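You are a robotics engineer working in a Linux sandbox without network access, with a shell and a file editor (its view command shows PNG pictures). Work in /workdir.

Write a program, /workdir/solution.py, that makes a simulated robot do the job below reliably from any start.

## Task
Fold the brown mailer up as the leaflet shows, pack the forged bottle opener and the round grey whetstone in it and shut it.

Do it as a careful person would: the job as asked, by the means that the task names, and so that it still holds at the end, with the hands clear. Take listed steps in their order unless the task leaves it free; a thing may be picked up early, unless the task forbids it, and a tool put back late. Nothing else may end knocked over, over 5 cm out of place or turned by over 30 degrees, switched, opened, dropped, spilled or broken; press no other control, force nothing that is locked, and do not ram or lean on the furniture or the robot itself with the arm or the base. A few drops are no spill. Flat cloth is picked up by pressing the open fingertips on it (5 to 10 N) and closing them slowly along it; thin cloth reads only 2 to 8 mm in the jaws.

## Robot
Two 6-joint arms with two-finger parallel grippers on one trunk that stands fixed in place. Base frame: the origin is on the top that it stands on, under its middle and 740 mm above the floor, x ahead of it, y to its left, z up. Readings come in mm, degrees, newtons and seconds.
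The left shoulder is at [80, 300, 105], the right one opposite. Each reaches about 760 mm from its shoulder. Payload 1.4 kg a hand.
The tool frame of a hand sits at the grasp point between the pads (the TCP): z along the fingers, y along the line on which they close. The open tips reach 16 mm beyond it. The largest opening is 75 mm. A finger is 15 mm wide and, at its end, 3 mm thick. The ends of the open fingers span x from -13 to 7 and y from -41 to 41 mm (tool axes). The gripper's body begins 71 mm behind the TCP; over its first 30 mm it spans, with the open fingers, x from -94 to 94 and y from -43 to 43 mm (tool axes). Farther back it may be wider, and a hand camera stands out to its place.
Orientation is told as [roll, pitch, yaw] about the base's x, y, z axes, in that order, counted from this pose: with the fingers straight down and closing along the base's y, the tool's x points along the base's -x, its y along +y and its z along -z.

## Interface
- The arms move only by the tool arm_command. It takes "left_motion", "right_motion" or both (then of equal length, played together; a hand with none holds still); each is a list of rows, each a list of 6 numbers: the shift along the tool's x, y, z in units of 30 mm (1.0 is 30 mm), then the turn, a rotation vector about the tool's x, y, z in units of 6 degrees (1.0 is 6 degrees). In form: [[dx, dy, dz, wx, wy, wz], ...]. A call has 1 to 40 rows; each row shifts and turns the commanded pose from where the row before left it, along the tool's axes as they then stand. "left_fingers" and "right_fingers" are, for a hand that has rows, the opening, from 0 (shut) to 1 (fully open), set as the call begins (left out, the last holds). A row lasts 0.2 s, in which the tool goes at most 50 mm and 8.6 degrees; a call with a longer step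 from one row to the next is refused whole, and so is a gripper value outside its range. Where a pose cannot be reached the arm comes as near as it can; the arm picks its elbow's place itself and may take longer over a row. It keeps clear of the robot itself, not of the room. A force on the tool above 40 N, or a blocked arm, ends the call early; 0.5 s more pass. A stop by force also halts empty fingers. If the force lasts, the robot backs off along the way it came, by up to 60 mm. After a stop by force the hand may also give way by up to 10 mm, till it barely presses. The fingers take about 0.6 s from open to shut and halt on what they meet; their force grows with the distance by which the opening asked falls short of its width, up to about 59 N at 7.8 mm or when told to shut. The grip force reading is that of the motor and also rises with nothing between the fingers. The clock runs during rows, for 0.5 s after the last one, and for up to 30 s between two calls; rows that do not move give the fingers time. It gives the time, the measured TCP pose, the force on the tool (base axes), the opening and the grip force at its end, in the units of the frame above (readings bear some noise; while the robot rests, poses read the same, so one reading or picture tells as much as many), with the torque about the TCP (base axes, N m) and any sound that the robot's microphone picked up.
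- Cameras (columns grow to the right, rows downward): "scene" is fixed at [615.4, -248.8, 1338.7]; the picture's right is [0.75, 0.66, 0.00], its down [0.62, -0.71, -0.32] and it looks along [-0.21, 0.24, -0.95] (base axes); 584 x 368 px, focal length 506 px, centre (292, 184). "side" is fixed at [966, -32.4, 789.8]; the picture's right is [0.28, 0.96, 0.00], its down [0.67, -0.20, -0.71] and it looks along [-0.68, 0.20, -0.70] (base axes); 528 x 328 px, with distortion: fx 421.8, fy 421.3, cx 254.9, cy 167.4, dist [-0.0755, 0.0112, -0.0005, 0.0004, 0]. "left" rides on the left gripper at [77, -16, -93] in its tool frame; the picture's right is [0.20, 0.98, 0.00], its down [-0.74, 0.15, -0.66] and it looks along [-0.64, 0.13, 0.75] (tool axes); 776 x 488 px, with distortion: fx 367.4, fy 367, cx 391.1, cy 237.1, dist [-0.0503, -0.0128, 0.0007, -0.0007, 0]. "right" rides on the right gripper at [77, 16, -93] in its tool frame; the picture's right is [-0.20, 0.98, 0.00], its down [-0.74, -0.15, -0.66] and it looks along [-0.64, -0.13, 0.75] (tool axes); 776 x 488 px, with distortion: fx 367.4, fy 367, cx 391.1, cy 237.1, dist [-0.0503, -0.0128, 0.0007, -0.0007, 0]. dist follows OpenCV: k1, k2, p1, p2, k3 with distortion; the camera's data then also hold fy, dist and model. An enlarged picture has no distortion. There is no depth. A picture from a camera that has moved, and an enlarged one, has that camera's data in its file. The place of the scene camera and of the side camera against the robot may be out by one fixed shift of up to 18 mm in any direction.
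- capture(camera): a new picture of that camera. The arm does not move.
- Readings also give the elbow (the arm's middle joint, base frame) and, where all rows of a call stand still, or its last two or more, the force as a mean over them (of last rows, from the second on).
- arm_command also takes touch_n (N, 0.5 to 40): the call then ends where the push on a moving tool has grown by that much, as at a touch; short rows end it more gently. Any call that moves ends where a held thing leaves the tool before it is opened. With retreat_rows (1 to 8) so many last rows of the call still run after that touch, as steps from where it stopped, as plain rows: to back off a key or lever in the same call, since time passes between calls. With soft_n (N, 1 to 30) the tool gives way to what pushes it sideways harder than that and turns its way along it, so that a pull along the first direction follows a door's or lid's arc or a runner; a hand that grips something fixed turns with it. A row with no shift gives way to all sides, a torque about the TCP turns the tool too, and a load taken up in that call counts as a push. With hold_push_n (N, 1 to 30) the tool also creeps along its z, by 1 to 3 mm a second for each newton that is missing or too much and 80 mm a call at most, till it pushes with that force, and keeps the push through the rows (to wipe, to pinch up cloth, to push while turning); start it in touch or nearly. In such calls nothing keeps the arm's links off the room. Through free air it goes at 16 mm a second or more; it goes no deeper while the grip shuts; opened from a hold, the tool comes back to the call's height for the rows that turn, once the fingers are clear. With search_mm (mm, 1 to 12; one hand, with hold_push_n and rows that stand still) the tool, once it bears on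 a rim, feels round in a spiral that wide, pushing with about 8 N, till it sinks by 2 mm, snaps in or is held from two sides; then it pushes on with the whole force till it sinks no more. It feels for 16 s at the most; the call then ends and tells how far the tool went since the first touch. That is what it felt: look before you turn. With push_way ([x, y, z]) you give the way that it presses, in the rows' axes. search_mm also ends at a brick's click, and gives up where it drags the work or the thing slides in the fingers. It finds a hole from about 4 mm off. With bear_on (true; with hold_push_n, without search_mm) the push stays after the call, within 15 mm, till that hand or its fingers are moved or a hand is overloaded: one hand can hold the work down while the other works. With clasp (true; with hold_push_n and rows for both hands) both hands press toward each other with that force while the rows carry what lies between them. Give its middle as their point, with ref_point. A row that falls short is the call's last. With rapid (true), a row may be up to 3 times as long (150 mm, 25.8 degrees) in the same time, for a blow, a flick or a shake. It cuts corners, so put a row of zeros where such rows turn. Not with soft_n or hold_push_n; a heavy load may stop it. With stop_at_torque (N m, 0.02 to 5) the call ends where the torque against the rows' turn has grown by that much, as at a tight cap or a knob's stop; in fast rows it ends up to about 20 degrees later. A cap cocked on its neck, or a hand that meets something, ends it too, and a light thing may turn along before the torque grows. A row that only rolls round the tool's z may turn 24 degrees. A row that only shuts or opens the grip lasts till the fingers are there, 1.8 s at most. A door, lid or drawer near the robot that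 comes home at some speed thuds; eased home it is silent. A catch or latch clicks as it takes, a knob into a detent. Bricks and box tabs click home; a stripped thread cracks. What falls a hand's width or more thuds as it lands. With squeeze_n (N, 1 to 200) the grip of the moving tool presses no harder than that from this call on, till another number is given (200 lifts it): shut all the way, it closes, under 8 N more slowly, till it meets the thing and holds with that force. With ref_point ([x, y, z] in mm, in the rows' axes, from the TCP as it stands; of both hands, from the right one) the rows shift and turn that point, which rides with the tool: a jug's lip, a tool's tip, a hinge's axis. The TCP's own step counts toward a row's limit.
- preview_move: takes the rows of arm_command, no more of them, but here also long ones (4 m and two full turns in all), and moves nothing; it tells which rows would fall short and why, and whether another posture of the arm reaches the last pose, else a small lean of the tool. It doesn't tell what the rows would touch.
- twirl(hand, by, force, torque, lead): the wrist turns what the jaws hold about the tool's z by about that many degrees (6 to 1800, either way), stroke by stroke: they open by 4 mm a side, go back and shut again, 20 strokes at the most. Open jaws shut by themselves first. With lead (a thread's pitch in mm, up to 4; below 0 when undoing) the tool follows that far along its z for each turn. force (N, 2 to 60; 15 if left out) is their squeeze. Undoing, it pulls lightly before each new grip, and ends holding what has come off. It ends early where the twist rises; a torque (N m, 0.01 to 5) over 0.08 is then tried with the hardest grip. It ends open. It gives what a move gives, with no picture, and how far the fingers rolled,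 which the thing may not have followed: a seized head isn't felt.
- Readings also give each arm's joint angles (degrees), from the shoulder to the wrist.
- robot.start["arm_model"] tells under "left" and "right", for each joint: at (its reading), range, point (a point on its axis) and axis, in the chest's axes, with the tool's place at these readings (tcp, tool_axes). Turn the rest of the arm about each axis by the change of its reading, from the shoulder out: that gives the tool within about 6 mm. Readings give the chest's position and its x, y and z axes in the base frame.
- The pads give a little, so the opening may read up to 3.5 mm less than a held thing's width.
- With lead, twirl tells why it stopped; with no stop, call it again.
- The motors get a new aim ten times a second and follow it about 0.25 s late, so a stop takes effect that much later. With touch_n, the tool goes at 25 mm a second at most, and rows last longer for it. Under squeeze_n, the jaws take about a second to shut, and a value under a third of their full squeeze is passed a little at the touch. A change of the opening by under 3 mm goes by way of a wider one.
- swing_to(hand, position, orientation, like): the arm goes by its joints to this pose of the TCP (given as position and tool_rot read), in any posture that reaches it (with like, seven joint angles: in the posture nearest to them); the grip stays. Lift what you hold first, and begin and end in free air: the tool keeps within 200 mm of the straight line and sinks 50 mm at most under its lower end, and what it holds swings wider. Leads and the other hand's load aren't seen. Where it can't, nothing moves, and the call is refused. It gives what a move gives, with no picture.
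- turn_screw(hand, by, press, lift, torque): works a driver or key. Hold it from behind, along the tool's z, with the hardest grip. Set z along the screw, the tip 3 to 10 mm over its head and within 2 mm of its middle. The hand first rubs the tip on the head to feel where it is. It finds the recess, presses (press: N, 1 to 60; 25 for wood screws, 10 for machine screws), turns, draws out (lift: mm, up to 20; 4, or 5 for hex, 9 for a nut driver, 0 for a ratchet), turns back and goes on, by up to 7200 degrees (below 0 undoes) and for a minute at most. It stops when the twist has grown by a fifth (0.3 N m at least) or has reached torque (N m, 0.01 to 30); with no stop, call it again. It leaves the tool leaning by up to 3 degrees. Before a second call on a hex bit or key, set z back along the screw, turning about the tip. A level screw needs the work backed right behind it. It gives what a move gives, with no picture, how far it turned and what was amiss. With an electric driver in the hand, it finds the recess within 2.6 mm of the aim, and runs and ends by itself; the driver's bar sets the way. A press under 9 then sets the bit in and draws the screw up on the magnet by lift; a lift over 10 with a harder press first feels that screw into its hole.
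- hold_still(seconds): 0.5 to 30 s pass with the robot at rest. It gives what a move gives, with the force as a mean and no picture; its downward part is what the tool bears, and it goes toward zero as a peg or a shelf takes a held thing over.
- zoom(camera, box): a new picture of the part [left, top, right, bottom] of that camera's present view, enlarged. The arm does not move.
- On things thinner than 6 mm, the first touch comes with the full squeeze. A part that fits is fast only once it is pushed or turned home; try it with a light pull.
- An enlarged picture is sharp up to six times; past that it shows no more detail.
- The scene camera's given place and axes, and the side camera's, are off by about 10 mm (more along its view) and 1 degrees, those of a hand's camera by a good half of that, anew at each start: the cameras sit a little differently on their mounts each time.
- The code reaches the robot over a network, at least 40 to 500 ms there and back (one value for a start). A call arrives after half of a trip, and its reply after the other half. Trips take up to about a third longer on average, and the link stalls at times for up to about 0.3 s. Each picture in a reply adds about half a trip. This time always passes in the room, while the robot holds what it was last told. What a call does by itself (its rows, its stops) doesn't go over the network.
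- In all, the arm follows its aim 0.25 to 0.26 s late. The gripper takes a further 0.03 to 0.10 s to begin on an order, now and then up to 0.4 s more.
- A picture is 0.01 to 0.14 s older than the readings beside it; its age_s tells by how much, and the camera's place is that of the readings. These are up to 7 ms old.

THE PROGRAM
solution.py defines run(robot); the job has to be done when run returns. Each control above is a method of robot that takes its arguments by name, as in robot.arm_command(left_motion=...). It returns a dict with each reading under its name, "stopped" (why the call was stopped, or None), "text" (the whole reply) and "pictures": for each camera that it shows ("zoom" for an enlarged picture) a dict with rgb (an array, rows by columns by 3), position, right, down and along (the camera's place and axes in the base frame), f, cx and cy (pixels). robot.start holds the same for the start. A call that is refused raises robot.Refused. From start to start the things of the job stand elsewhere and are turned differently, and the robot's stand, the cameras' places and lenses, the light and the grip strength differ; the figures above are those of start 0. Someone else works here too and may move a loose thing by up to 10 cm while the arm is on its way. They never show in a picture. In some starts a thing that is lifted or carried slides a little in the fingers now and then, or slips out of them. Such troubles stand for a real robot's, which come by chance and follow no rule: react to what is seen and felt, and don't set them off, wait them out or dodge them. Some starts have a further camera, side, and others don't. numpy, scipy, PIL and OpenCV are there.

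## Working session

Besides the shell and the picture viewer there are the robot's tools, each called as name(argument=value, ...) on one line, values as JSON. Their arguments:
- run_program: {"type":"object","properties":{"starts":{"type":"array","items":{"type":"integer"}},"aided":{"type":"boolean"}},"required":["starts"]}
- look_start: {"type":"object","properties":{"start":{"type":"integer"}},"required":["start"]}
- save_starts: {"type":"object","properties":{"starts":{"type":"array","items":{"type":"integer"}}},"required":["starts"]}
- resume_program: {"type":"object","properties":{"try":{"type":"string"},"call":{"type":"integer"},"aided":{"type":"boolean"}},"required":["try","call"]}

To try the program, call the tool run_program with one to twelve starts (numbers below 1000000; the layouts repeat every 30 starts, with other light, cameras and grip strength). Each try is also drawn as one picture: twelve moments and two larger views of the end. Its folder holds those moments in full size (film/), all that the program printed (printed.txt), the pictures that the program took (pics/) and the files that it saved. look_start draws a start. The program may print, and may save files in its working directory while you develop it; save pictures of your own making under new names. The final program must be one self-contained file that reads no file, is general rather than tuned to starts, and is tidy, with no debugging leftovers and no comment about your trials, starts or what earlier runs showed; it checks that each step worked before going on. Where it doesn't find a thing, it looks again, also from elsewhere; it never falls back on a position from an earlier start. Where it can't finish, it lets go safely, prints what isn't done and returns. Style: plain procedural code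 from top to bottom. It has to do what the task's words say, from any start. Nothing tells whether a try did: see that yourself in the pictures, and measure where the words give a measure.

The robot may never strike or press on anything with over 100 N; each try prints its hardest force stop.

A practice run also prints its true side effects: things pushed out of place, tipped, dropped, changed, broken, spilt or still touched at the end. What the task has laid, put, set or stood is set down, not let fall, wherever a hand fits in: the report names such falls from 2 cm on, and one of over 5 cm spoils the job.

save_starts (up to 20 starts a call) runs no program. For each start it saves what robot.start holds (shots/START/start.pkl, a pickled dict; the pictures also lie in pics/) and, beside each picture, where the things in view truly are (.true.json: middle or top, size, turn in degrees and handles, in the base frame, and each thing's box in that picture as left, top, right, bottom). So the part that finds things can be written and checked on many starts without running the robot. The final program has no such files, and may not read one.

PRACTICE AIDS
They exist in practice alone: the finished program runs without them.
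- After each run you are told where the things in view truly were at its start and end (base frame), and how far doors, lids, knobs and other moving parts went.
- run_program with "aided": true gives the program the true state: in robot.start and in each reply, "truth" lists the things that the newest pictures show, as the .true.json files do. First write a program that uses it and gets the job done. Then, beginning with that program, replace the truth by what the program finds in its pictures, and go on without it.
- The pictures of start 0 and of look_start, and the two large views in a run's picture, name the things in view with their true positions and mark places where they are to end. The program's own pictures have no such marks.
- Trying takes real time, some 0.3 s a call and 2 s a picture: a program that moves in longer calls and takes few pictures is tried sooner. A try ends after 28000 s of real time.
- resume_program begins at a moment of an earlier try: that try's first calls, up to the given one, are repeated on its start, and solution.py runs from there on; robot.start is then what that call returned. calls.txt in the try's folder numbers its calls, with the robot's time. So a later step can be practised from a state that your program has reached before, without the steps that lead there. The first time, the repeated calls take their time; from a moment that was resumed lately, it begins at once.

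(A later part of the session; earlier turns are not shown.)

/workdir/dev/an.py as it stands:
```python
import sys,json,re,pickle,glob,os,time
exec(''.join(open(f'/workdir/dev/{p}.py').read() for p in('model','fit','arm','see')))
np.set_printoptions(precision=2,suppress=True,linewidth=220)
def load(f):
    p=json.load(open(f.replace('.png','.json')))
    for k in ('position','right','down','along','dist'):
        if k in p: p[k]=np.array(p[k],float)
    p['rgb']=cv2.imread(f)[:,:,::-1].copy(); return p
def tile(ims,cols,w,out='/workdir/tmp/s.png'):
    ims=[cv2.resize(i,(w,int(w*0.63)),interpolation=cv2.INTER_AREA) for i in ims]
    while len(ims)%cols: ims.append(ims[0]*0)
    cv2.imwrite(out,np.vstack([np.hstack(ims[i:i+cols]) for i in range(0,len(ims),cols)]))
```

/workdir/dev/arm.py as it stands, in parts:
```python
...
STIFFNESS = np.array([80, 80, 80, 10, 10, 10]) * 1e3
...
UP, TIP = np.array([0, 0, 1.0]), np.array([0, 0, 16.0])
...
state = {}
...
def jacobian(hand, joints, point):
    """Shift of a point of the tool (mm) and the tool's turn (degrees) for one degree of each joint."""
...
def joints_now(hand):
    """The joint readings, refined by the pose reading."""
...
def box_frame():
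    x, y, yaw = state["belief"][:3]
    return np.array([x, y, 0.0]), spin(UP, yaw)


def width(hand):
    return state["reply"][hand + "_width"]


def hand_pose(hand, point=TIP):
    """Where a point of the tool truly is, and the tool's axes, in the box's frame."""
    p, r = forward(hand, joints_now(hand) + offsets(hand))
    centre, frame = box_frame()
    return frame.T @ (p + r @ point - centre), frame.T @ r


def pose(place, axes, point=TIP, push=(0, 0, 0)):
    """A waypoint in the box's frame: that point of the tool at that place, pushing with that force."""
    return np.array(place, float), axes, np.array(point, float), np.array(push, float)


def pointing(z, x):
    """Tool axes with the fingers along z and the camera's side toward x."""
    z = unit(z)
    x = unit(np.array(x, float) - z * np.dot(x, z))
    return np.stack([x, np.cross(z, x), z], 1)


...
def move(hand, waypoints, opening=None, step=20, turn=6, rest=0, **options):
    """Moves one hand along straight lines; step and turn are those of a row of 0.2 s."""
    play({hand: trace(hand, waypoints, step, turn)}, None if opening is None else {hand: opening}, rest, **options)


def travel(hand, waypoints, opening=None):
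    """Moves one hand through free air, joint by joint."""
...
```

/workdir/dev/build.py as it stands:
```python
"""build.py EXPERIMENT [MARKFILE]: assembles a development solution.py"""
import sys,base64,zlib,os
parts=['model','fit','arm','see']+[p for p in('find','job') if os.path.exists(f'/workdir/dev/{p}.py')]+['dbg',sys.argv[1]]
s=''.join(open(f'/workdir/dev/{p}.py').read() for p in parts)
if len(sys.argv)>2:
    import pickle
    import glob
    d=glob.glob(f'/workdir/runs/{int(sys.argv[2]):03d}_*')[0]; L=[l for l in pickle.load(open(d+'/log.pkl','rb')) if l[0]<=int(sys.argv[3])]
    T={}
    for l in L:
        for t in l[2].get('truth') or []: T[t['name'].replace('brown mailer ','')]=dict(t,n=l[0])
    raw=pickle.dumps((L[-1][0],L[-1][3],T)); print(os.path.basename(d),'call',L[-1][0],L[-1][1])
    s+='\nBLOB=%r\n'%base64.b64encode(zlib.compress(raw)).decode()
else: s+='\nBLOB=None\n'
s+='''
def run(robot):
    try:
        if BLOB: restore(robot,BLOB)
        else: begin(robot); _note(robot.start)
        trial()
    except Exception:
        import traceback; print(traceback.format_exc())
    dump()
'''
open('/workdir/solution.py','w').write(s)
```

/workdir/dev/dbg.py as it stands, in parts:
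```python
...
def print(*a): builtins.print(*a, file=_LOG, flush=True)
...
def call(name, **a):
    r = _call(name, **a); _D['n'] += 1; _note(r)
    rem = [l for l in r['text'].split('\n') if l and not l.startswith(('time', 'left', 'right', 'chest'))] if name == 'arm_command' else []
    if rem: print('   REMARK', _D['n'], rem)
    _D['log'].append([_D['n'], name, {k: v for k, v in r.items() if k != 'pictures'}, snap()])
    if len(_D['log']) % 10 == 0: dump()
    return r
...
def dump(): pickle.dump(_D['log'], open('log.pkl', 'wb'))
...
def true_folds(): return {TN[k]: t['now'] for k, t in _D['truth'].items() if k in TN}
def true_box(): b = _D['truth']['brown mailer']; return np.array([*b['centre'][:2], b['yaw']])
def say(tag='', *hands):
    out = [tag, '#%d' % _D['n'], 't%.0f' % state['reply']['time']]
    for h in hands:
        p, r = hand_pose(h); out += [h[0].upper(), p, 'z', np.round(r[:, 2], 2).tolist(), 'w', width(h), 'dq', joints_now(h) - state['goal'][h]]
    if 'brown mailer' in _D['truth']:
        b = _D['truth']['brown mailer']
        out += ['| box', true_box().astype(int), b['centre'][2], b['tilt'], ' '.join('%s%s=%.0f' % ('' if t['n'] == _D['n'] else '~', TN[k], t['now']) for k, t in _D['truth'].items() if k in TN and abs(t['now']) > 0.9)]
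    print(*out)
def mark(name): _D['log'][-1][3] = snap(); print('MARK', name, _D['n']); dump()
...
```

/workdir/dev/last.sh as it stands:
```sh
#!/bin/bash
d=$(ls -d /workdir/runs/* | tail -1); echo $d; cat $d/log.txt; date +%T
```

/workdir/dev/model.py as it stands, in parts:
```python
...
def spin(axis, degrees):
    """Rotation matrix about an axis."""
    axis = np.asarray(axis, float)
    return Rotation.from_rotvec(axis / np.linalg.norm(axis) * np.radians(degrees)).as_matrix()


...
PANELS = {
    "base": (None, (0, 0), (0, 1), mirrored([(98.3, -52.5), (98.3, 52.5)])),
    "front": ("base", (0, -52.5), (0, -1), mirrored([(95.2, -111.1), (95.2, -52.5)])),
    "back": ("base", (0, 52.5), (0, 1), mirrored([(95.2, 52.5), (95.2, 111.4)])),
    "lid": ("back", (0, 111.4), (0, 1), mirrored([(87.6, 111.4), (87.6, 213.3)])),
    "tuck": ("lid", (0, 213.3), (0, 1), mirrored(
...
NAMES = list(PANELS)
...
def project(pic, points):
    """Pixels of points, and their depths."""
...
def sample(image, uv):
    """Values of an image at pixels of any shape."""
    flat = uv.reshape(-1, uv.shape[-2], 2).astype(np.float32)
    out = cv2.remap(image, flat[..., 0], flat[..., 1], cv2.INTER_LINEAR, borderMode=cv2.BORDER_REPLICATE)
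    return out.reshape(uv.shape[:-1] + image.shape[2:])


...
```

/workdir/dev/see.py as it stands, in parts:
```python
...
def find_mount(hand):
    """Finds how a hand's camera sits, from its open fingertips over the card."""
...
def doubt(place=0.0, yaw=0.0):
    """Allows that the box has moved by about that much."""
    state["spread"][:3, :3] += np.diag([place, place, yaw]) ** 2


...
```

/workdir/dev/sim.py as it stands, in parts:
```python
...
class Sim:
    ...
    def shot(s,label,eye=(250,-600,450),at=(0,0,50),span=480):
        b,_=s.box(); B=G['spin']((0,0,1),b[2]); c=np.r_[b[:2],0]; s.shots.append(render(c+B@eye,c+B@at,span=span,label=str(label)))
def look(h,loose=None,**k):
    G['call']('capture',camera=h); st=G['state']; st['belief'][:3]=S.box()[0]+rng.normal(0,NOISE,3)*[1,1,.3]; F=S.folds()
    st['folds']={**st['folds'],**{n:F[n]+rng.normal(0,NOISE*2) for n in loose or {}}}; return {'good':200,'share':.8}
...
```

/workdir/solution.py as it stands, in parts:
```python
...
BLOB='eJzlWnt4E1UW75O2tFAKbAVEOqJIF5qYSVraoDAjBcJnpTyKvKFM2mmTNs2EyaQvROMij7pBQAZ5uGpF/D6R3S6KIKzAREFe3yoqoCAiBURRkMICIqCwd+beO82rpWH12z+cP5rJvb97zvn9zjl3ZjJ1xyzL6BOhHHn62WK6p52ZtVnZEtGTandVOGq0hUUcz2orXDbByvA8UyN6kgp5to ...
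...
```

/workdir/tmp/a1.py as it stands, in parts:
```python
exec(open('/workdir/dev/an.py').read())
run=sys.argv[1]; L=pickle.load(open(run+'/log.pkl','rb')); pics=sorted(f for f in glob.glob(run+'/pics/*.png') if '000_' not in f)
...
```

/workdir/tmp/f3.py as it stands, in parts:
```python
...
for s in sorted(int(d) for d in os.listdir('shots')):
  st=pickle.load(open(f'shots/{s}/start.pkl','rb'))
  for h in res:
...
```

View /workdir/tmp/s.png

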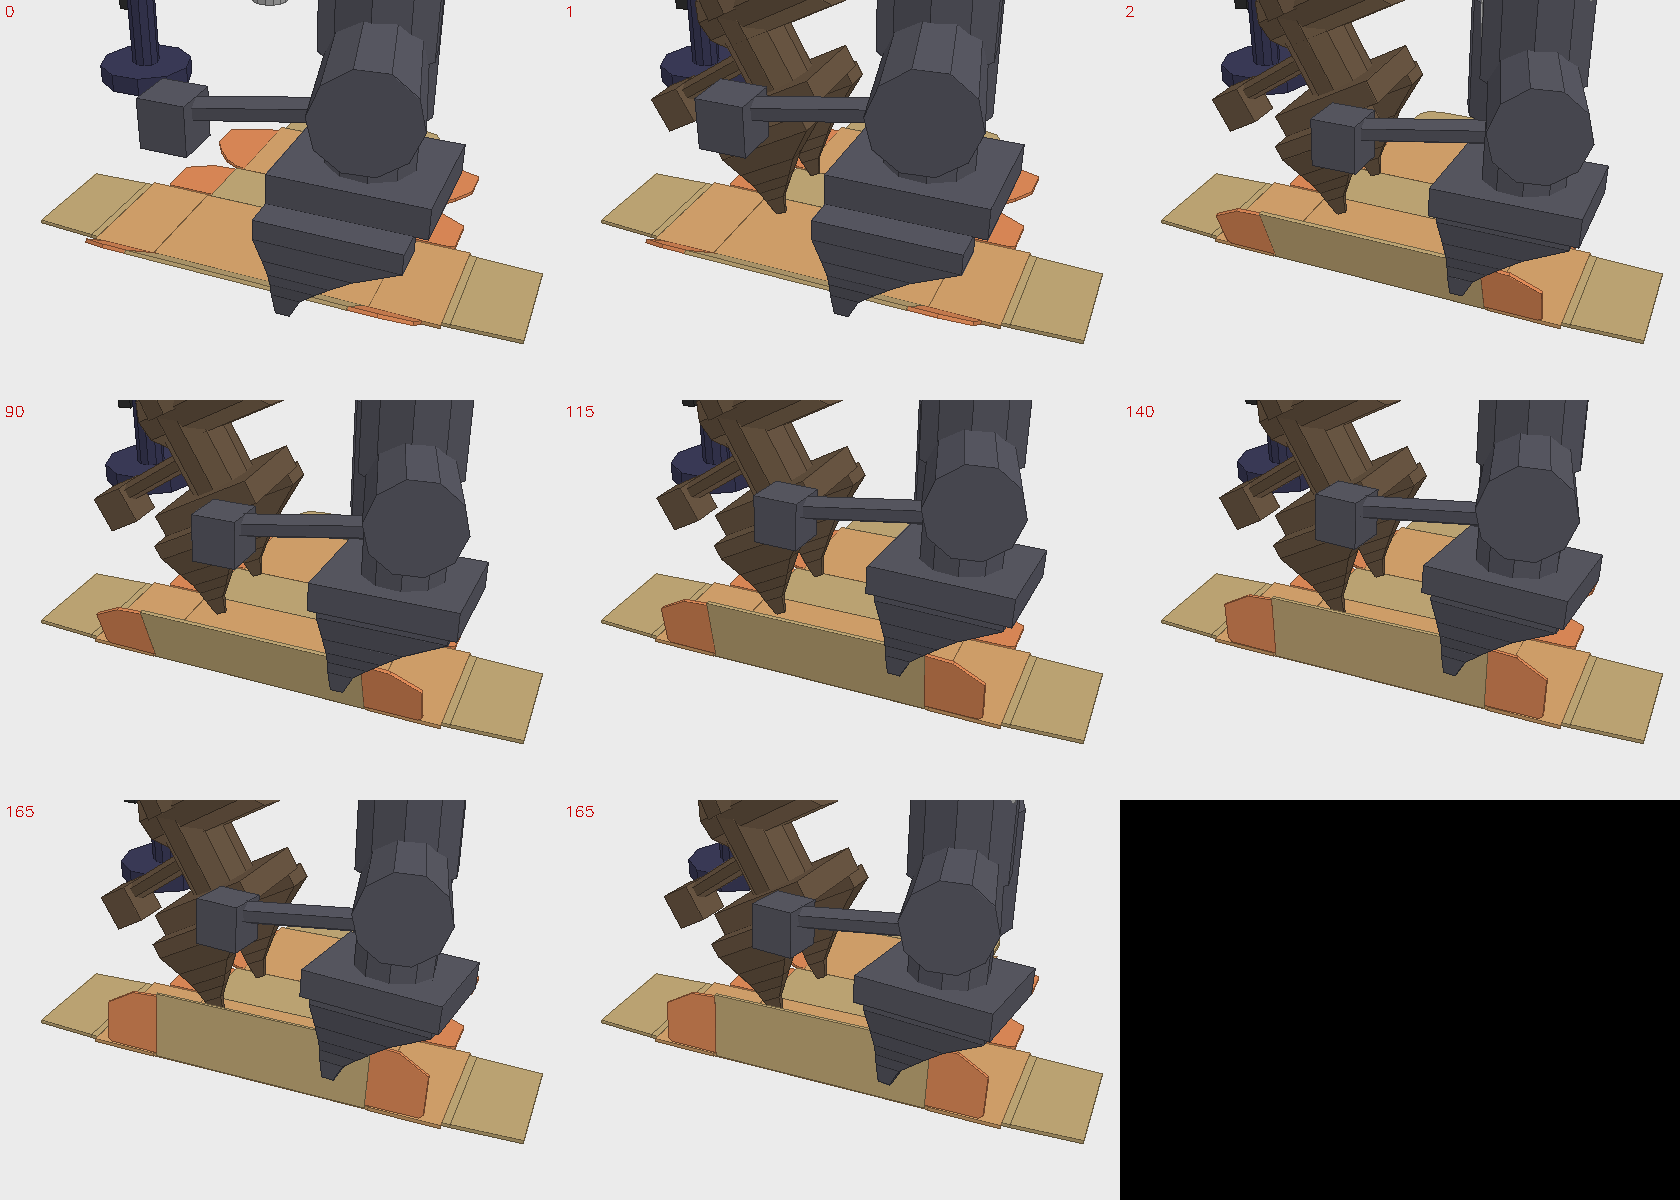

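```bash
cd /workdir && cat > dev/e8.py <<'E'
def trial():
    h='left'; V=pointing((0,0,-1),(-1,0,0)); X=np.array([1,0,0])
    def fr(t):
        p=hand_pose(h)[0]; q=joints_now(h); dq=state['goal'][h]+state['extra'][h]-q; F=box_frame()[1].T@np.linalg.lstsq(np.degrees(jacobian(h,q,TIP)[:3]).T[:5]/STIFFNESS[:5,None],np.radians(dq)[:5],rcond=None)[0]
        print(t,'t%.0f'%state['reply']['time'],p,'F',F,true_box(),'front %.1f'%true_folds()['front'])
    state['belief'][:3]=true_box()
    p,R=hand_pose(h); BLOB and move(h,[pose(p,R),pose(p+[0,0,50],R)]); travel(h,[pose((70,-125,70),V)],75); shot(0)
    g='right'; H=pointing((0.55,0,-1),(-1,0,0))
    state['belief'][:3]=true_box()
    travel(g,[pose((-130,80,120),H),pose((-95,75,40),H)],75); print(find_mount(g)); state['folds']=true_folds(); doubt(2,1); look(g,reaches=(40,24,12,6,4,3))
    move(g,[pose((-80,75,15),H),pose((-80,75,2),H),pose((-80,75,2),H,push=(0,0,-18))],step=8); say('hold',g); shot(1)
    state['belief'][:3]=true_box(); look(h); move(h,[pose((60,-120,10),V)],0); fr('ready'); mark('ready')
    def arc(d,r,f=0):
        c,s=np.cos(np.radians(d)),np.sin(np.radians(d)); return pose((60,-52.5-r*c-4*s,1.5+r*s-2*c),V,push=(0,f*s,f*c))
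    for deg,hold in ((90,6),(115,6),(140,0),(140,6),(165,6),(165,25)):
        state['belief'][:3]=true_box()
        move(h,[pose((60,-102,10),V),pose((60,-85,20),V,push=(0,2,1))]+[arc(d,32 if d<100 else 42,2.5) for d in list(np.arange(75,deg,10))+[deg]],step=10); fr((deg,hold))
        if true_folds()['front']<60: return
        if hold: call('hold_still',seconds=hold); shot(deg); fr('   held')
        move(h,[arc(d,42) for d in np.arange(deg-10,70,-15)]+[pose((60,-115,25),V)],step=15); fr('   free')
    call('hold_still',seconds=30); fr('   free'); state['belief'][:3]=true_box(); state['folds']=true_folds(); look(h,{'front':3}); look(g,{'front':3})
E
python3 dev/build.py e8 && KC=.6 python3 dev/sim.py 347 217 76 front=36 | grep -v free;  python3 dev/build.py e8 17 50
```

```text
True
hold #4 t12 R [-80.3  75.1   5.2] z [0.48, -0.0, -0.88] w 75.0 dq [ 0.  -0.2 -0.4  0.6  0.1  0.1] | box [347 217  75] 1 0 front=35
ready t13 [  60.  -119.9   10.2] F [-0.  -0.  -0.1] [347.  217.1  75.9] front 34.9
MARK ready 6
(90, 6) t16 [ 59.3 -51.2  33.7] F [ 0.1  1.8 -0.4] [346.7 217.6  76.2] front 97.6
   held t22 [ 61.1 -48.5  33.7] F [-0.4  1.5 -0.6] [345.1 219.7  77.2] front 97.2
(115, 6) t28 [ 61.7 -43.4  37.2] F [0.2 3.2 0.9] [342.8 222.5  78.7] front 103.1
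   held t34 [ 63.8 -40.3  37.4] F [-0.3  2.8  0.5] [339.4 226.   80.7] front 99.4
(140, 0) t41 [ 62.2 -33.3  30.6] F [-0.   3.  -1.4] [336.2 229.3  82.7] front 121.5
(140, 6) t47 [ 61.9 -29.2  31. ] F [-0.4  2.3 -2. ] [333.9 231.7  84.2] front 129.2
   held t53 [ 62.9 -26.9  30.5] F [-0.5  2.1 -2. ] [332.5 233.   85. ] front 129.6
(165, 6) t60 [ 58.9 -20.2  24.3] F [-0.5  0.6 -8.1] [331.9 233.7  85.5] front 147.8
   held t66 [ 59.6 -21.8  22.3] F [-0.3  1.2 -6.4] [331.9 233.8  85.5] front 149.1
(165, 25) t74 [ 59.8 -11.3  17.5] F [-0.5  0.  -4.8] [331.8 234.   85.6] front 161.2
   held t98 [ 60.2 -15.1  17.7] F [-0.2  0.8 -4.4] [332.1 234.4  85.7] front 159.7
 sim 132 s, real 21 s
017_start3 call 50 arm_command
```

resume_program(try="017_start3", call=50, aided=true)

```text
start 3: the program ran to its end; ended at 161 s after 16 calls; force stops 0; side effects: post box is still touched; post box lid is still touched; picture: runs/019_start3/film.png
truly, at the start (base frame, mm): brown mailer middle [362.0, 213.0, 2.0], turned 75.0 degrees; forged bottle opener middle [224.0, -74.0, 9.0], turned -151.0 degrees; brown mailer inside top [358.0, 214.0, 3.0], turned 75.0 degrees; round grey whetstone middle [612.0, 291.0, 9.0], turned -126.0 degrees; brown mailer right outer wall middle [396.0, 336.0, 2.0], turned to -0.0 degrees (shut 90.0, open 0.0); brown mailer right front ear middle [471.0, 305.0, 2.0], turned to -0.0 degrees (shut 90.0, open 0.0); brown mailer right wall top middle [404.0, 368.0, 2.0], turned to 0.0 degrees (shut 90.0, open 0.0); brown mailer right back ear middle [315.0, 348.0, 2.0], turned to 0.0 degrees (shut 90.0, open 0.0); brown mailer right inner wall middle [413.0, 399.0, 2.0], turned to 0.0 degrees (shut 90.0, open 0.0); brown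 mailer front wall middle [441.0, 191.0, 2.0], turned to -0.0 degrees (shut 90.0, open 0.0); brown mailer back wall middle [282.0, 235.0, 2.0], turned to -0.0 degrees (shut 90.0, open 0.0); brown mailer right lid wing middle [233.0, 361.0, 2.0], turned to 0.0 degrees (shut 90.0, open 0.0); brown mailer lid middle [205.0, 256.0, 2.0], turned to -0.0 degrees (shut 90.0, open 0.0); brown mailer left outer wall middle [328.0, 89.0, 2.0], turned to -0.0 degrees (shut 90.0, open 0.0); brown mailer left front ear middle [408.0, 78.0, 2.0], turned to -0.0 degrees (shut 90.0, open 0.0); brown mailer left back ear middle [253.0, 121.0, 2.0], turned to 0.0 degrees (shut 90.0, open 0.0)
truly, at the end (base frame, mm): brown mailer middle [347.0, 218.0, 2.0], turned 77.0 degrees; forged bottle opener middle [224.0, -74.0, 9.0], turned -151.0 degrees; brown mailer inside top [343.0, 219.0, 3.0], turned 77.0 degrees; round grey whetstone middle [612.0, 291.0, 9.0], turned -126.0 degrees; brown mailer left back ear middle [241.0, 122.0, 2.0], turned to 0.1 degrees (shut 90.0, open 0.0); brown mailer front wall middle [419.0, 201.0, 21.0], turned to 41.7 degrees (shut 90.0, open 0.0); brown mailer right front ear middle [446.0, 316.0, 20.0], turned to 0.0 degrees (shut 90.0, open 0.0); brown mailer back wall middle [267.0, 237.0, 2.0], turned to 0.0 degrees (shut 90.0, open 0.0); brown mailer left outer wall middle [318.0, 94.0, 2.0], turned to 0.0 degrees (shut 90.0, open 0.0); brown mailer left lid wing middle [164.0, 150.0, 2.0], turned to 0.1 degrees (shut 90.0, open 0.0); brown mailer left wall top middle [310.0, 62.0, 2.0], turned to -0.0 degrees (shut 90.0, open 0.0); brown mailer lid middle [189.0, 256.0, 2.0], turned to 0.0 degrees (shut 90.0, open 0.0); brown mailer left inner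 wall middle [303.0, 30.0, 2.0], turned to -0.0 degrees (shut 90.0, open 0.0); brown mailer right outer wall middle [376.0, 343.0, 2.0], turned to 0.6 degrees (shut 90.0, open 0.0); brown mailer left front ear middle [391.0, 87.0, 20.0], turned to 0.0 degrees (shut 90.0, open 0.0); brown mailer right wall top middle [384.0, 375.0, 2.0], turned to -0.1 degrees (shut 90.0, open 0.0)
truly, parts that move: brown mailer right outer wall turns from 90 (shut) to 0 (open) degrees: -0 at the start, -0 to 0.9 on the way, 0.6 at the end; brown mailer right front ear turns from 90 (shut) to 0 (open) degrees: -0 at the start, -0 to -0 on the way, 0 at the end; brown mailer right wall top turns from 90 (shut) to 0 (open) degrees: 0 at the start, -0.1 to 0 on the way, -0.1 at the end; brown mailer right back ear turns from 90 (shut) to 0 (open) degrees: 0 at the start, 0 to 0.2 on the way, 0.2 at the end; brown mailer right inner wall turns from 90 (shut) to 0 (open) degrees: 0 at the start, 0 to 0 on the way, -0 at the end; brown mailer front wall turns from 90 (shut) to 0 (open) degrees: -0 at the start, -0 to 93.2 on the way, 41.7 at the end; brown mailer back wall turns from 90 (shut) to 0 (open) degrees: -0 at the start, -0 to 0.1 on the way, 0 at the end; brown mailer right lid wing turns from 90 (shut) to 0 (open) degrees: 0 at the start, 0 to 0 on the way, 0 at the end
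```

```bash
/workdir/dev/last.sh
```

```text
/workdir/runs/019_start3
True
   look right 55 good 634 0.83 chg [ 0.4  0.  -2.1 -0.5  2.7 -4.6] box [348.  218.1  76.5] dq [ 0.2  0.2  0.8 -1.   0.5  1.8] 
hold #56 t128 R [-83.3  76.2   0.5] z [0.47, 0.0, -0.88] w 75.1 dq [ 0.1 -0.1  0.3  0.5  0.1 -0.3] | box [347 217  76] 2.0 0 front=36
   look left 57 good 243 0.79 chg [-0.1  0.  -1.6 -3.4 -2.8  2.3] box [345.3 217.5  77. ] dq [-1.6  2.2 -2.5  3.2 -2.2  0.3] 
ready t130 [  60.2 -120.4   14.3] F [-0.2 -0.  -1.5] [347. 217.  76.] front 17.5
MARK ready 58
(90, 6) t133 [ 61.4 -66.9  40.6] F [-0.   3.3 -2.7] [347. 217.  77.] front 67.2
   held t140 [ 61.2 -66.   41.2] F [-0.   3.  -3.1] [347. 217.  77.] front 68.2
   free t142 [ 58.5 -83.2  30.7] F [-0.7 -4.4 -3.6] [347. 217.  77.] front 48.4
(115, 6) t145 [ 59.5 -46.4  49.4] F [ 0.1  2.5 -5. ] [347. 218.  77.] front 92.3
   held t152 [ 59.4 -46.1  49.3] F [ 0.2  2.5 -5. ] [347. 218.  77.] front 92.6
   free t154 [ 56.8 -94.   27.4] F [ 0.1 -3.  -1.9] [347. 218.  77.] front 35.8
(140, 0) t158 [ 58.7 -45.6  54.6] F [  0.2   1.3 -12.7] [347. 218.  77.] front 93.2
   REMARK 66 ['stopped in row 8 (left hand): the held thing left the tool; the commanded pose is now the measured one']
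Traceback (most recent call last):
  File "solution.py", line 652, in run
    trial()
    ~~~~~^^
  File "solution.py", line 643, in trial
    move(h,[arc(d,42) for d in np.arange(deg-10,70,-15)]+[pose((60,-115,25),V)],step=15); fr('   free')
    ~~~~^^^^^^^^^^^^^^^^^^^^^^^^^^^^^^^^^^^^^^^^^^^^^^^^^^^^^^^^^^^^^^^^^^^^^^^^^^^^^^^^
  File "solution.py", line 435, in move
    play({hand: trace(hand, waypoints, step, turn)}, None if opening is None else {hand: opening}, rest, **options)
    ~~~~^^^^^^^^^^^^^^^^^^^^^^^^^^^^^^^^^^^^^^^^^^^^^^^^^^^^^^^^^^^^^^^^^^^^^^^^^^^^^^^^^^^^^^^^^^^^^^^^^^^^^^^^^^^
  File "solution.py", line 430, in play
    raise Stuck("a move was stopped: %s" % reply["stopped"])
<run_path>.Stuck: a move was stopped: stopped in row 8 (left hand): the held thing left the tool; the commanded pose is now the measured one

16:03:17
```

```bash
cd /workdir && python3 - <<'E'
s=open('dev/e8.py').read()
a=s.index("    state['belief'][:3]=true_box()\n    p,R"); b=s.index("move(h,[pose((60,-120,10),V)],0)")
s=s[:a]+"    g='right'; move(h,[],0,rest=3,squeeze_n=200); "+s[b:]
open('dev/e9.py','w').write(s)
E
python3 dev/build.py e9 19 57
```

```text
019_start3 call 57 capture
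```

resume_program(try="019_start3", call=57, aided=true)

```text
start 3: the program ran to its end; ended at 253 s after 22 calls; force stops 0; side effects: post box is still touched; post box lid is still touched; picture: runs/020_start3/film.png
truly, at the start (base frame, mm): brown mailer middle [362.0, 213.0, 2.0], turned 75.0 degrees; forged bottle opener middle [224.0, -74.0, 9.0], turned -151.0 degrees; brown mailer inside top [358.0, 214.0, 3.0], turned 75.0 degrees; round grey whetstone middle [612.0, 291.0, 9.0], turned -126.0 degrees; brown mailer right outer wall middle [396.0, 336.0, 2.0], turned to -0.0 degrees (shut 90.0, open 0.0); brown mailer right front ear middle [471.0, 305.0, 2.0], turned to -0.0 degrees (shut 90.0, open 0.0); brown mailer right wall top middle [404.0, 368.0, 2.0], turned to 0.0 degrees (shut 90.0, open 0.0); brown mailer right back ear middle [315.0, 348.0, 2.0], turned to 0.0 degrees (shut 90.0, open 0.0); brown mailer right inner wall middle [413.0, 399.0, 2.0], turned to 0.0 degrees (shut 90.0, open 0.0); brown mailer front wall middle [441.0, 191.0, 2.0], turned to -0.0 degrees (shut 90.0, open 0.0); brown mailer back wall middle [282.0, 235.0, 2.0], turned to -0.0 degrees (shut 90.0, open 0.0); brown mailer right lid wing middle [233.0, 361.0, 2.0], turned to 0.0 degrees (shut 90.0, open 0.0); brown mailer lid middle [205.0, 256.0, 2.0], turned to -0.0 degrees (shut 90.0, open 0.0); brown mailer left outer wall middle [328.0, 89.0, 2.0], turned to -0.0 degrees (shut 90.0, open 0.0); brown mailer left front ear middle [408.0, 78.0, 2.0], turned to -0.0 degrees (shut 90.0, open 0.0); brown mailer left back ear middle [253.0, 121.0, 2.0], turned to 0.0 degrees (shut 90.0, open 0.0)
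truly, at the end (base frame, mm): brown mailer middle [343.0, 222.0, 2.0], turned 79.0 degrees; forged bottle opener middle [224.0, -74.0, 9.0], turned -151.0 degrees; brown mailer inside top [339.0, 222.0, 3.0], turned 79.0 degrees; round grey whetstone middle [612.0, 291.0, 9.0], turned -126.0 degrees; brown mailer left back ear middle [241.0, 121.0, 2.0], turned to 0.2 degrees (shut 90.0, open 0.0); brown mailer front wall middle [404.0, 210.0, 29.0], turned to 70.9 degrees (shut 90.0, open 0.0); brown mailer right front ear middle [426.0, 325.0, 28.0], turned to 0.0 degrees (shut 90.0, open 0.0); brown mailer back wall middle [263.0, 237.0, 2.0], turned to -0.0 degrees (shut 90.0, open 0.0); brown mailer left outer wall middle [319.0, 96.0, 2.0], turned to 0.4 degrees (shut 90.0, open 0.0); brown mailer left lid wing middle [163.0, 146.0, 2.0], turned to 0.2 degrees (shut 90.0, open 0.0); brown mailer left wall top middle [312.0, 64.0, 2.0], turned to -0.0 degrees (shut 90.0, open 0.0); brown mailer lid middle [184.0, 253.0, 2.0], turned to 0.0 degrees (shut 90.0, open 0.0); brown mailer left inner wall middle [306.0, 32.0, 2.0], turned to -0.0 degrees (shut 90.0, open 0.0); brown mailer left front ear middle [381.0, 94.0, 28.0], turned to 0.0 degrees (shut 90.0, open 0.0); brown mailer right outer wall middle [368.0, 347.0, 2.0], turned to 0.3 degrees (shut 90.0, open 0.0); brown mailer right wall top middle [374.0, 379.0, 2.0], turned to -0.1 degrees (shut 90.0, open 0.0)
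truly, parts that move: brown mailer right outer wall turns from 90 (shut) to 0 (open) degrees: -0 at the start, -0 to 0.9 on the way, 0.3 at the end; brown mailer right front ear turns from 90 (shut) to 0 (open) degrees: -0 at the start, -0 to -0 on the way, 0 at the end; brown mailer right wall top turns from 90 (shut) to 0 (open) degrees: 0 at the start, -0.1 to 0 on the way, -0.1 at the end; brown mailer right back ear turns from 90 (shut) to 0 (open) degrees: 0 at the start, 0 to 0.2 on the way, 0.2 at the end; brown mailer right inner wall turns from 90 (shut) to 0 (open) degrees: 0 at the start, 0 to 0 on the way, -0 at the end; brown mailer front wall turns from 90 (shut) to 0 (open) degrees: -0 at the start, -0 to 120.6 on the way, 70.9 at the end; brown mailer back wall turns from 90 (shut) to 0 (open) degrees: -0 at the start, -0 to 1.8 on the way, -0 at the end; brown mailer right lid wing turns from 90 (shut) to 0 (open) degrees: 0 at the start, 0 to 0 on the way, 0 at the end
```

```bash
/workdir/dev/last.sh
```

```text
/workdir/runs/020_start3
ready t131 [  60.1 -119.5    8.1] F [ 0.3 -0.2  0.5] [347. 217.  76.] front 36.5
MARK ready 59
(90, 6) t134 [ 62.8 -61.9  34.7] F [-0.4  3.1 -0.3] [347. 217.  77.] front 84.1
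   held t141 [ 63.2 -61.4  34.5] F [-0.4  3.1 -0.3] [347. 218.  77.] front 84.2
   free t143 [  59.8 -114.2   22.9] F [-0.2 -0.   0.8] [347. 218.  77.] front 47.7
(115, 6) t146 [ 61.2 -42.9  36.5] F [0.2 3.4 1.4] [345. 219.  77.] front 100.0
   held t153 [ 61.3 -42.3  36.2] F [0.2 3.4 1.5] [345. 219.  78.] front 100.1
   free t155 [  58.2 -115.3   23.8] F [0.5 0.2 0.5] [345. 219.  78.] front 57.7
(140, 0) t159 [ 63.9 -40.6  33.9] F [-0.3  3.5 -2.5] [344. 220.  78.] front 105.6
   free t161 [  60.7 -114.3   23. ] F [-0.2  0.   0.7] [344. 220.  78.] front 59.4
(140, 6) t165 [ 60.5 -40.9  34.5] F [ 0.5  3.5 -2.6] [344. 221.  79.] front 105.7
   held t172 [ 60.5 -40.6  34.5] F [ 0.5  3.5 -2.6] [344. 221.  79.] front 106.0
   free t174 [  57.6 -114.5   24. ] F [0.6 0.3 0.5] [344. 221.  79.] front 61.8
(165, 6) t179 [ 65.5 -42.6  22.5] F [ 0.1  3.8 -3.8] [343. 221.  79.] front 111.3
   held t186 [ 65.6 -42.4  22.3] F [ 0.1  3.8 -3.7] [343. 221.  79.] front 111.5
   free t188 [  59.3 -114.2   23.3] F [-0.3  0.1  0.8] [343. 221.  79.] front 64.5
(165, 25) t193 [ 61.1 -37.9  24.4] F [ 0.4  2.6 -5.5] [343. 221.  79.] front 120.6
   held t218 [ 61.2 -37.9  24.3] F [ 0.5  2.7 -5.4] [343. 221.  79.] front 120.5
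   free t221 [  56.4 -115.1   24.2] F [0.7 0.3 0.6] [343. 222.  79.] front 70.9
   free t252 [  55.6 -116.8   24.1] F [0.8 0.3 0.7] [343. 222.  79.] front 70.9
   look left 78 good 215 0.73 chg [ 0.1 -0.1 -0.6 -1.  -1.5 -0.1] box [342.8 222.   79. ] dq [-1.4  2.4 -2.9  3.3 -2.1 -0. ] front=72(1)
   look right 79 good 479 0.73 chg [ 0.1 -1.3 -0.8  5.   1.3  5.2] box [342.7 222.   78.9] dq [ 0.3 -0.4  0.9 -1.6  0.1  1.8] front=72(1)
16:07:16
```

```bash
cd /workdir && cat > tmp/lay.py <<'E'
exec(open('/workdir/dev/an.py').read())
ims=[]; K=0.235; LAY={}
for s in sorted(int(d) for d in os.listdir('shots')):
    if s==30: continue
    T={}
    for f in glob.glob(f'shots/{s}/pics/*.true.json'):
        for t in json.load(open(f))['things']: T[t['name']]=t
    p=pickle.load(open(f'shots/{s}/start.pkl','rb')); pic=p['pictures']['scene']
    W,H=350,280; px=lambda P:np.stack([W/2-np.array(P)[...,1]*K,200-np.array(P)[...,0]*K],-1)
    u,v=np.meshgrid(np.arange(W),np.arange(H)); P=np.stack([(200-v)/K,(W/2-u)/K,0*u],-1); im=sample(pic['rgb'],project(pic,P)[0])[:,:,::-1].copy()
    b=T['brown mailer']; B=spin(UP,b['yaw'])[:2,:2]
    for n in NAMES: cv2.polylines(im,[px(np.array(PANELS[n][3])@B.T+b['centre'][:2]).astype(np.int32)],True,(0,255,255),1)
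    for n,c in(('forged bottle opener',(0,0,255)),('round grey whetstone',(255,0,0)),('leaflet',(255,0,255))):
        if n in T: t=T[n]; Q=np.array([(1,1),(1,-1),(-1,-1),(-1,1)])*t['size'][:2]/2@spin(UP,t['yaw'])[:2,:2].T+t['centre'][:2]; cv2.polylines(im,[px(Q).astype(np.int32)],True,c,1)
    for q,r in(((10,0),55),((60,300),55),((60,-300),55)): cv2.circle(im,tuple(px(q).astype(int).tolist()),int(r*K),(255,255,255),1)
    cv2.putText(im,f"{s} {b['centre'][0]:.0f},{b['centre'][1]:.0f},{b['yaw']:.0f}",(3,14),0,.5,(0,255,0),2); ims.append(im); LAY[s]=T
pickle.dump(LAY,open('tmp/lay.pkl','wb'))
while len(ims)%5: ims.append(ims[0]*0)
cv2.imwrite('tmp/s.png',np.vstack([np.hstack(ims[i:i+5]) for i in range(0,len(ims),5)]))
E
python3 tmp/lay.py
```

```text
(no output)
```

View /workdir/tmp/s.png

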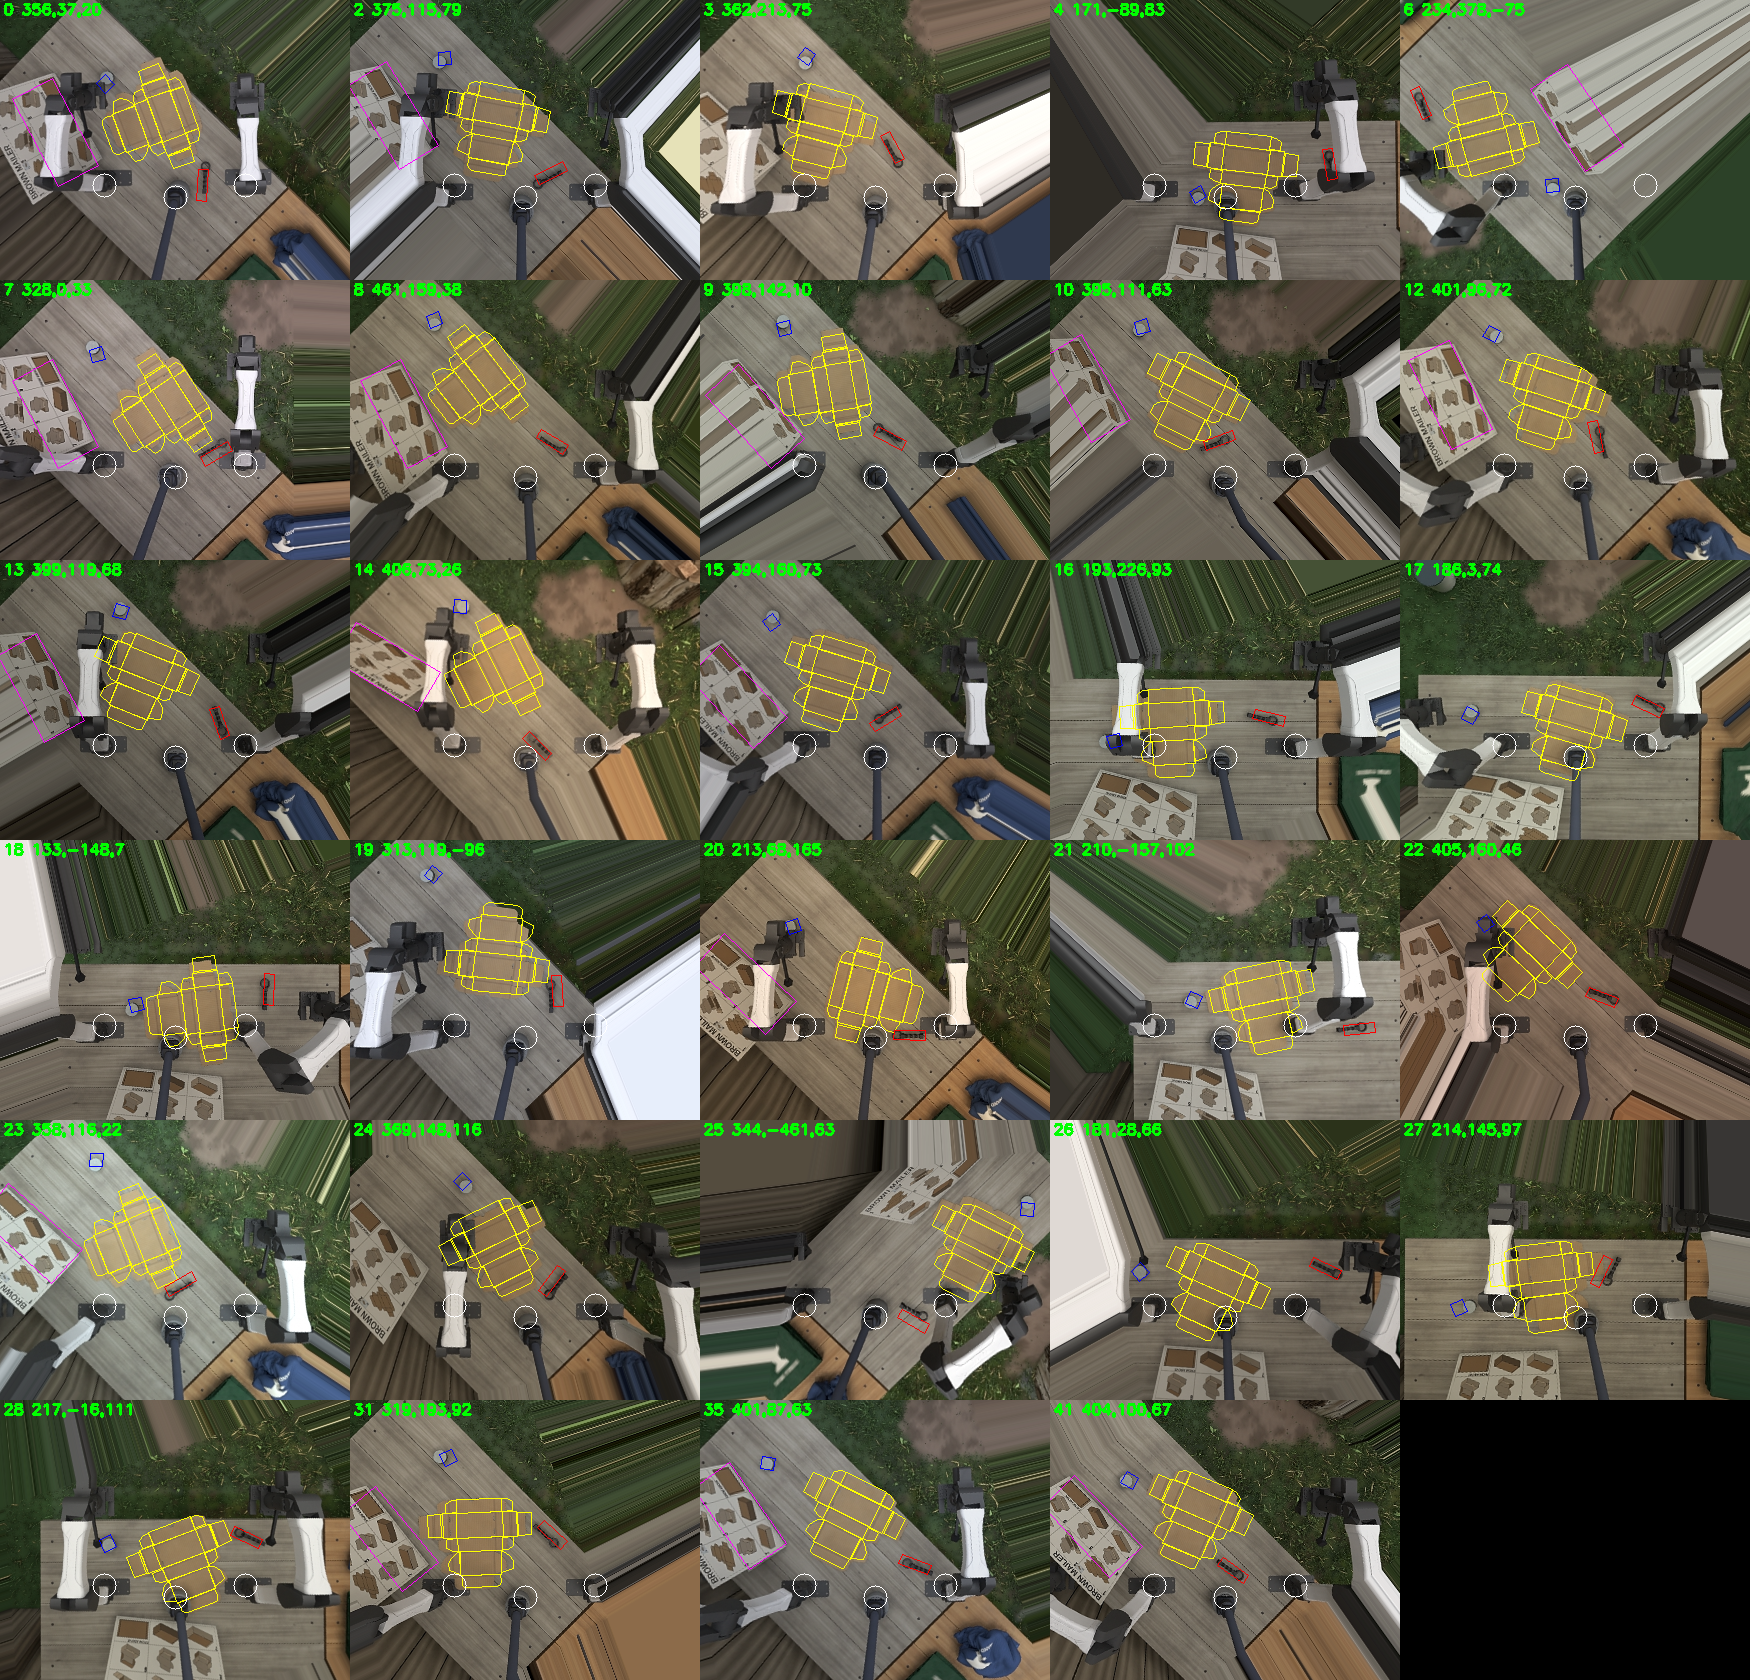

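```bash
cd /workdir && cat > dev/e9.py <<'E'
def trial():
    h='left'; g='right'; V=pointing((0,0,-1),(-1,0,0)); X=np.array([1,0,0])
    def fr(t):
        p=hand_pose(h)[0]; q=joints_now(h); dq=state['goal'][h]+state['extra'][h]-q; F=box_frame()[1].T@np.linalg.lstsq(np.degrees(jacobian(h,q,TIP)[:3]).T[:5]/STIFFNESS[:5,None],np.radians(dq)[:5],rcond=None)[0]
        print(t,'t%.0f'%state['reply']['time'],p,'F',F,'w',width(h),true_box(),'front %.1f'%true_folds()['front'])
    def arc(d,r,f=0):
        c,s=np.cos(np.radians(d)),np.sin(np.radians(d)); return pose((40,-52.5-r*c-4*s,1.5+r*s-2*c),V,push=(0,f*s,f*c))
    for deg,hold in ((140,5),(160,5),(178,5)):
        state['belief'][:3]=true_box()
        move(h,[pose((40,-100,42),V)]+[arc(d,46,2+d/60) for d in list(np.arange(75,deg,10))+[deg]],step=10); fr((deg,hold))
        call('hold_still',seconds=hold)
        move(h,[arc(d,48) for d in np.arange(deg-10,70,-15)]+[pose((40,-100,45),V)],step=15); fr('   free')
    for deg in (75,60,45):
        state['belief'][:3]=true_box()
        move(h,[pose((40,-90,75),V),pose((40,-15,75),V),pose((40,-25,45),V)]+[pose((40,-52.5-48*np.cos(np.radians(d))+4,1.5+48*np.sin(np.radians(d))),V,push=(0,-1,0)) for d in np.arange(105,deg-1,-15)],step=12); fr(('back',deg))
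        call('hold_still',seconds=4)
        move(h,[pose((40,-35,50),V),pose((40,-35,75),V)]); fr('   free')
E
python3 dev/build.py e9 20 79
```

```text
020_start3 call 79 capture
```

resume_program(try="020_start3", call=79, aided=true)

```text
start 3: the program ran to its end; ended at 323 s after 18 calls; force stops 0; side effects: post box is still touched; post box lid is still touched; picture: runs/021_start3/film.png
truly, at the start (base frame, mm): brown mailer middle [362.0, 213.0, 2.0], turned 75.0 degrees; forged bottle opener middle [224.0, -74.0, 9.0], turned -151.0 degrees; brown mailer inside top [358.0, 214.0, 3.0], turned 75.0 degrees; round grey whetstone middle [612.0, 291.0, 9.0], turned -126.0 degrees; brown mailer right outer wall middle [396.0, 336.0, 2.0], turned to -0.0 degrees (shut 90.0, open 0.0); brown mailer right front ear middle [471.0, 305.0, 2.0], turned to -0.0 degrees (shut 90.0, open 0.0); brown mailer right wall top middle [404.0, 368.0, 2.0], turned to 0.0 degrees (shut 90.0, open 0.0); brown mailer right back ear middle [315.0, 348.0, 2.0], turned to 0.0 degrees (shut 90.0, open 0.0); brown mailer right inner wall middle [413.0, 399.0, 2.0], turned to 0.0 degrees (shut 90.0, open 0.0); brown mailer front wall middle [441.0, 191.0, 2.0], turned to -0.0 degrees (shut 90.0, open 0.0); brown mailer back wall middle [282.0, 235.0, 2.0], turned to -0.0 degrees (shut 90.0, open 0.0); brown mailer right lid wing middle [233.0, 361.0, 2.0], turned to 0.0 degrees (shut 90.0, open 0.0); brown mailer lid middle [205.0, 256.0, 2.0], turned to -0.0 degrees (shut 90.0, open 0.0); brown mailer left outer wall middle [328.0, 89.0, 2.0], turned to -0.0 degrees (shut 90.0, open 0.0); brown mailer left front ear middle [408.0, 78.0, 2.0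], turned to -0.0 degrees (shut 90.0, open 0.0); brown mailer left back ear middle [253.0, 121.0, 2.0], turned to 0.0 degrees (shut 90.0, open 0.0)
truly, at the end (base frame, mm): brown mailer middle [342.0, 222.0, 2.0], turned 79.0 degrees; forged bottle opener middle [224.0, -74.0, 9.0], turned -151.0 degrees; brown mailer inside top [339.0, 223.0, 3.0], turned 79.0 degrees; round grey whetstone middle [612.0, 291.0, 9.0], turned -126.0 degrees; brown mailer left back ear middle [242.0, 121.0, 2.0], turned to 0.2 degrees (shut 90.0, open 0.0); brown mailer front wall middle [406.0, 211.0, 28.0], turned to 66.5 degrees (shut 90.0, open 0.0); brown mailer back wall middle [262.0, 238.0, 2.0], turned to -0.0 degrees (shut 90.0, open 0.0); brown mailer left outer wall middle [319.0, 97.0, 2.0], turned to 0.1 degrees (shut 90.0, open 0.0); brown mailer left lid wing middle [162.0, 146.0, 2.0], turned to 0.2 degrees (shut 90.0, open 0.0); brown mailer right front ear middle [427.0, 326.0, 27.0], turned to -1.3 degrees (shut 90.0, open 0.0); brown mailer left wall top middle [313.0, 64.0, 2.0], turned to -0.1 degrees (shut 90.0, open 0.0); brown mailer lid middle [183.0, 252.0, 2.0], turned to 0.0 degrees (shut 90.0, open 0.0); brown mailer right outer wall middle [366.0, 348.0, 2.0], turned to 0.1 degrees (shut 90.0, open 0.0); brown mailer left inner wall middle [307.0, 33.0, 2.0], turned to -0.0 degrees (shut 90.0, open 0.0); brown mailer left front ear middle [384.0, 95.0, 27.0], turned to -1.3 degrees (shut 90.0, open 0.0); brown mailer right wall top middle [372.0, 380.0, 2.0], turned to -0.1 degrees (shut 90.0, open 0.0)
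truly, parts that move: brown mailer right outer wall turns from 90 (shut) to 0 (open) degrees: -0 at the start, -0 to 0.8 on the way, 0.1 at the end; brown mailer right front ear turns from 90 (shut) to 0 (open) degrees: -0 at the start, -11.9 to -0 on the way, -1.3 at the end; brown mailer right wall top turns from 90 (shut) to 0 (open) degrees: 0 at the start, -0.1 to 0 on the way, -0.1 at the end; brown mailer right back ear turns from 90 (shut) to 0 (open) degrees: 0 at the start, 0 to 0 on the way, 0 at the end; brown mailer right inner wall turns from 90 (shut) to 0 (open) degrees: 0 at the start, 0 to 0 on the way, 0 at the end; brown mailer front wall turns from 90 (shut) to 0 (open) degrees: -0 at the start, -0 to 140.6 on the way, 66.5 at the end; brown mailer back wall turns from 90 (shut) to 0 (open) degrees: -0 at the start, -0 to 1.8 on the way, -0 at the end; brown mailer right lid wing turns from 90 (shut) to 0 (open) degrees: 0 at the start, 0 to 0 on the way, 0 at the end
```

```bash
/workdir/dev/last.sh
```

```text
/workdir/runs/021_start3
(140, 5) t256 [ 41.8 -22.3  33.9] F [-0.4  2.7 -4.1] w 0.1 [343. 222.  79.] front 134.9
   free t264 [ 38.8 -99.6  42.6] F [0.1 0.1 1.1] w 0.1 [343. 222.  79.] front 79.5
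(160, 5) t268 [ 39.6 -19.5  32. ] F [ -0.2   0.8 -11.6] w 0.1 [343. 222.  79.] front 139.5
   free t276 [  36.2 -100.1   42.8] F [0.9 0.3 1.2] w 0.1 [343. 222.  79.] front 83.3
(178, 5) t280 [ 45.7 -44.1  10.9] F [ 0.6  4.4 -3.6] w 0.1 [343. 222.  79.] front 134.6
   free t289 [ 39.3 -99.4  42.9] F [-0.1  0.1  0.9] w 0.1 [342. 223.  80.] front 83.3
('back', 75) t293 [ 39.4 -65.   46.5] F [ 0.3 -0.2  1.1] w 0.1 [342. 223.  80.] front 71.5
   free t299 [ 40.7 -35.4  73.8] F [0.3 0.2 0.6] w 0.1 [342. 223.  80.] front 70.8
('back', 60) t304 [ 41.4 -74.5  42.5] F [-0.4 -0.6  0.4] w 0.1 [342. 223.  79.] front 59.5
   free t311 [ 42.  -34.3  74.1] F [-0.4 -0.1  0.3] w 0.1 [342. 222.  79.] front 66.8
('back', 45) t316 [ 39.1 -84.3  36.4] F [ 0.2 -0.7 -0.2] w 0.1 [342. 222.  79.] front 45.9
   free t323 [ 38.7 -33.7  74.3] F [0.4 0.  0.4] w 0.1 [342. 222.  79.] front 66.5
16:16:43
```

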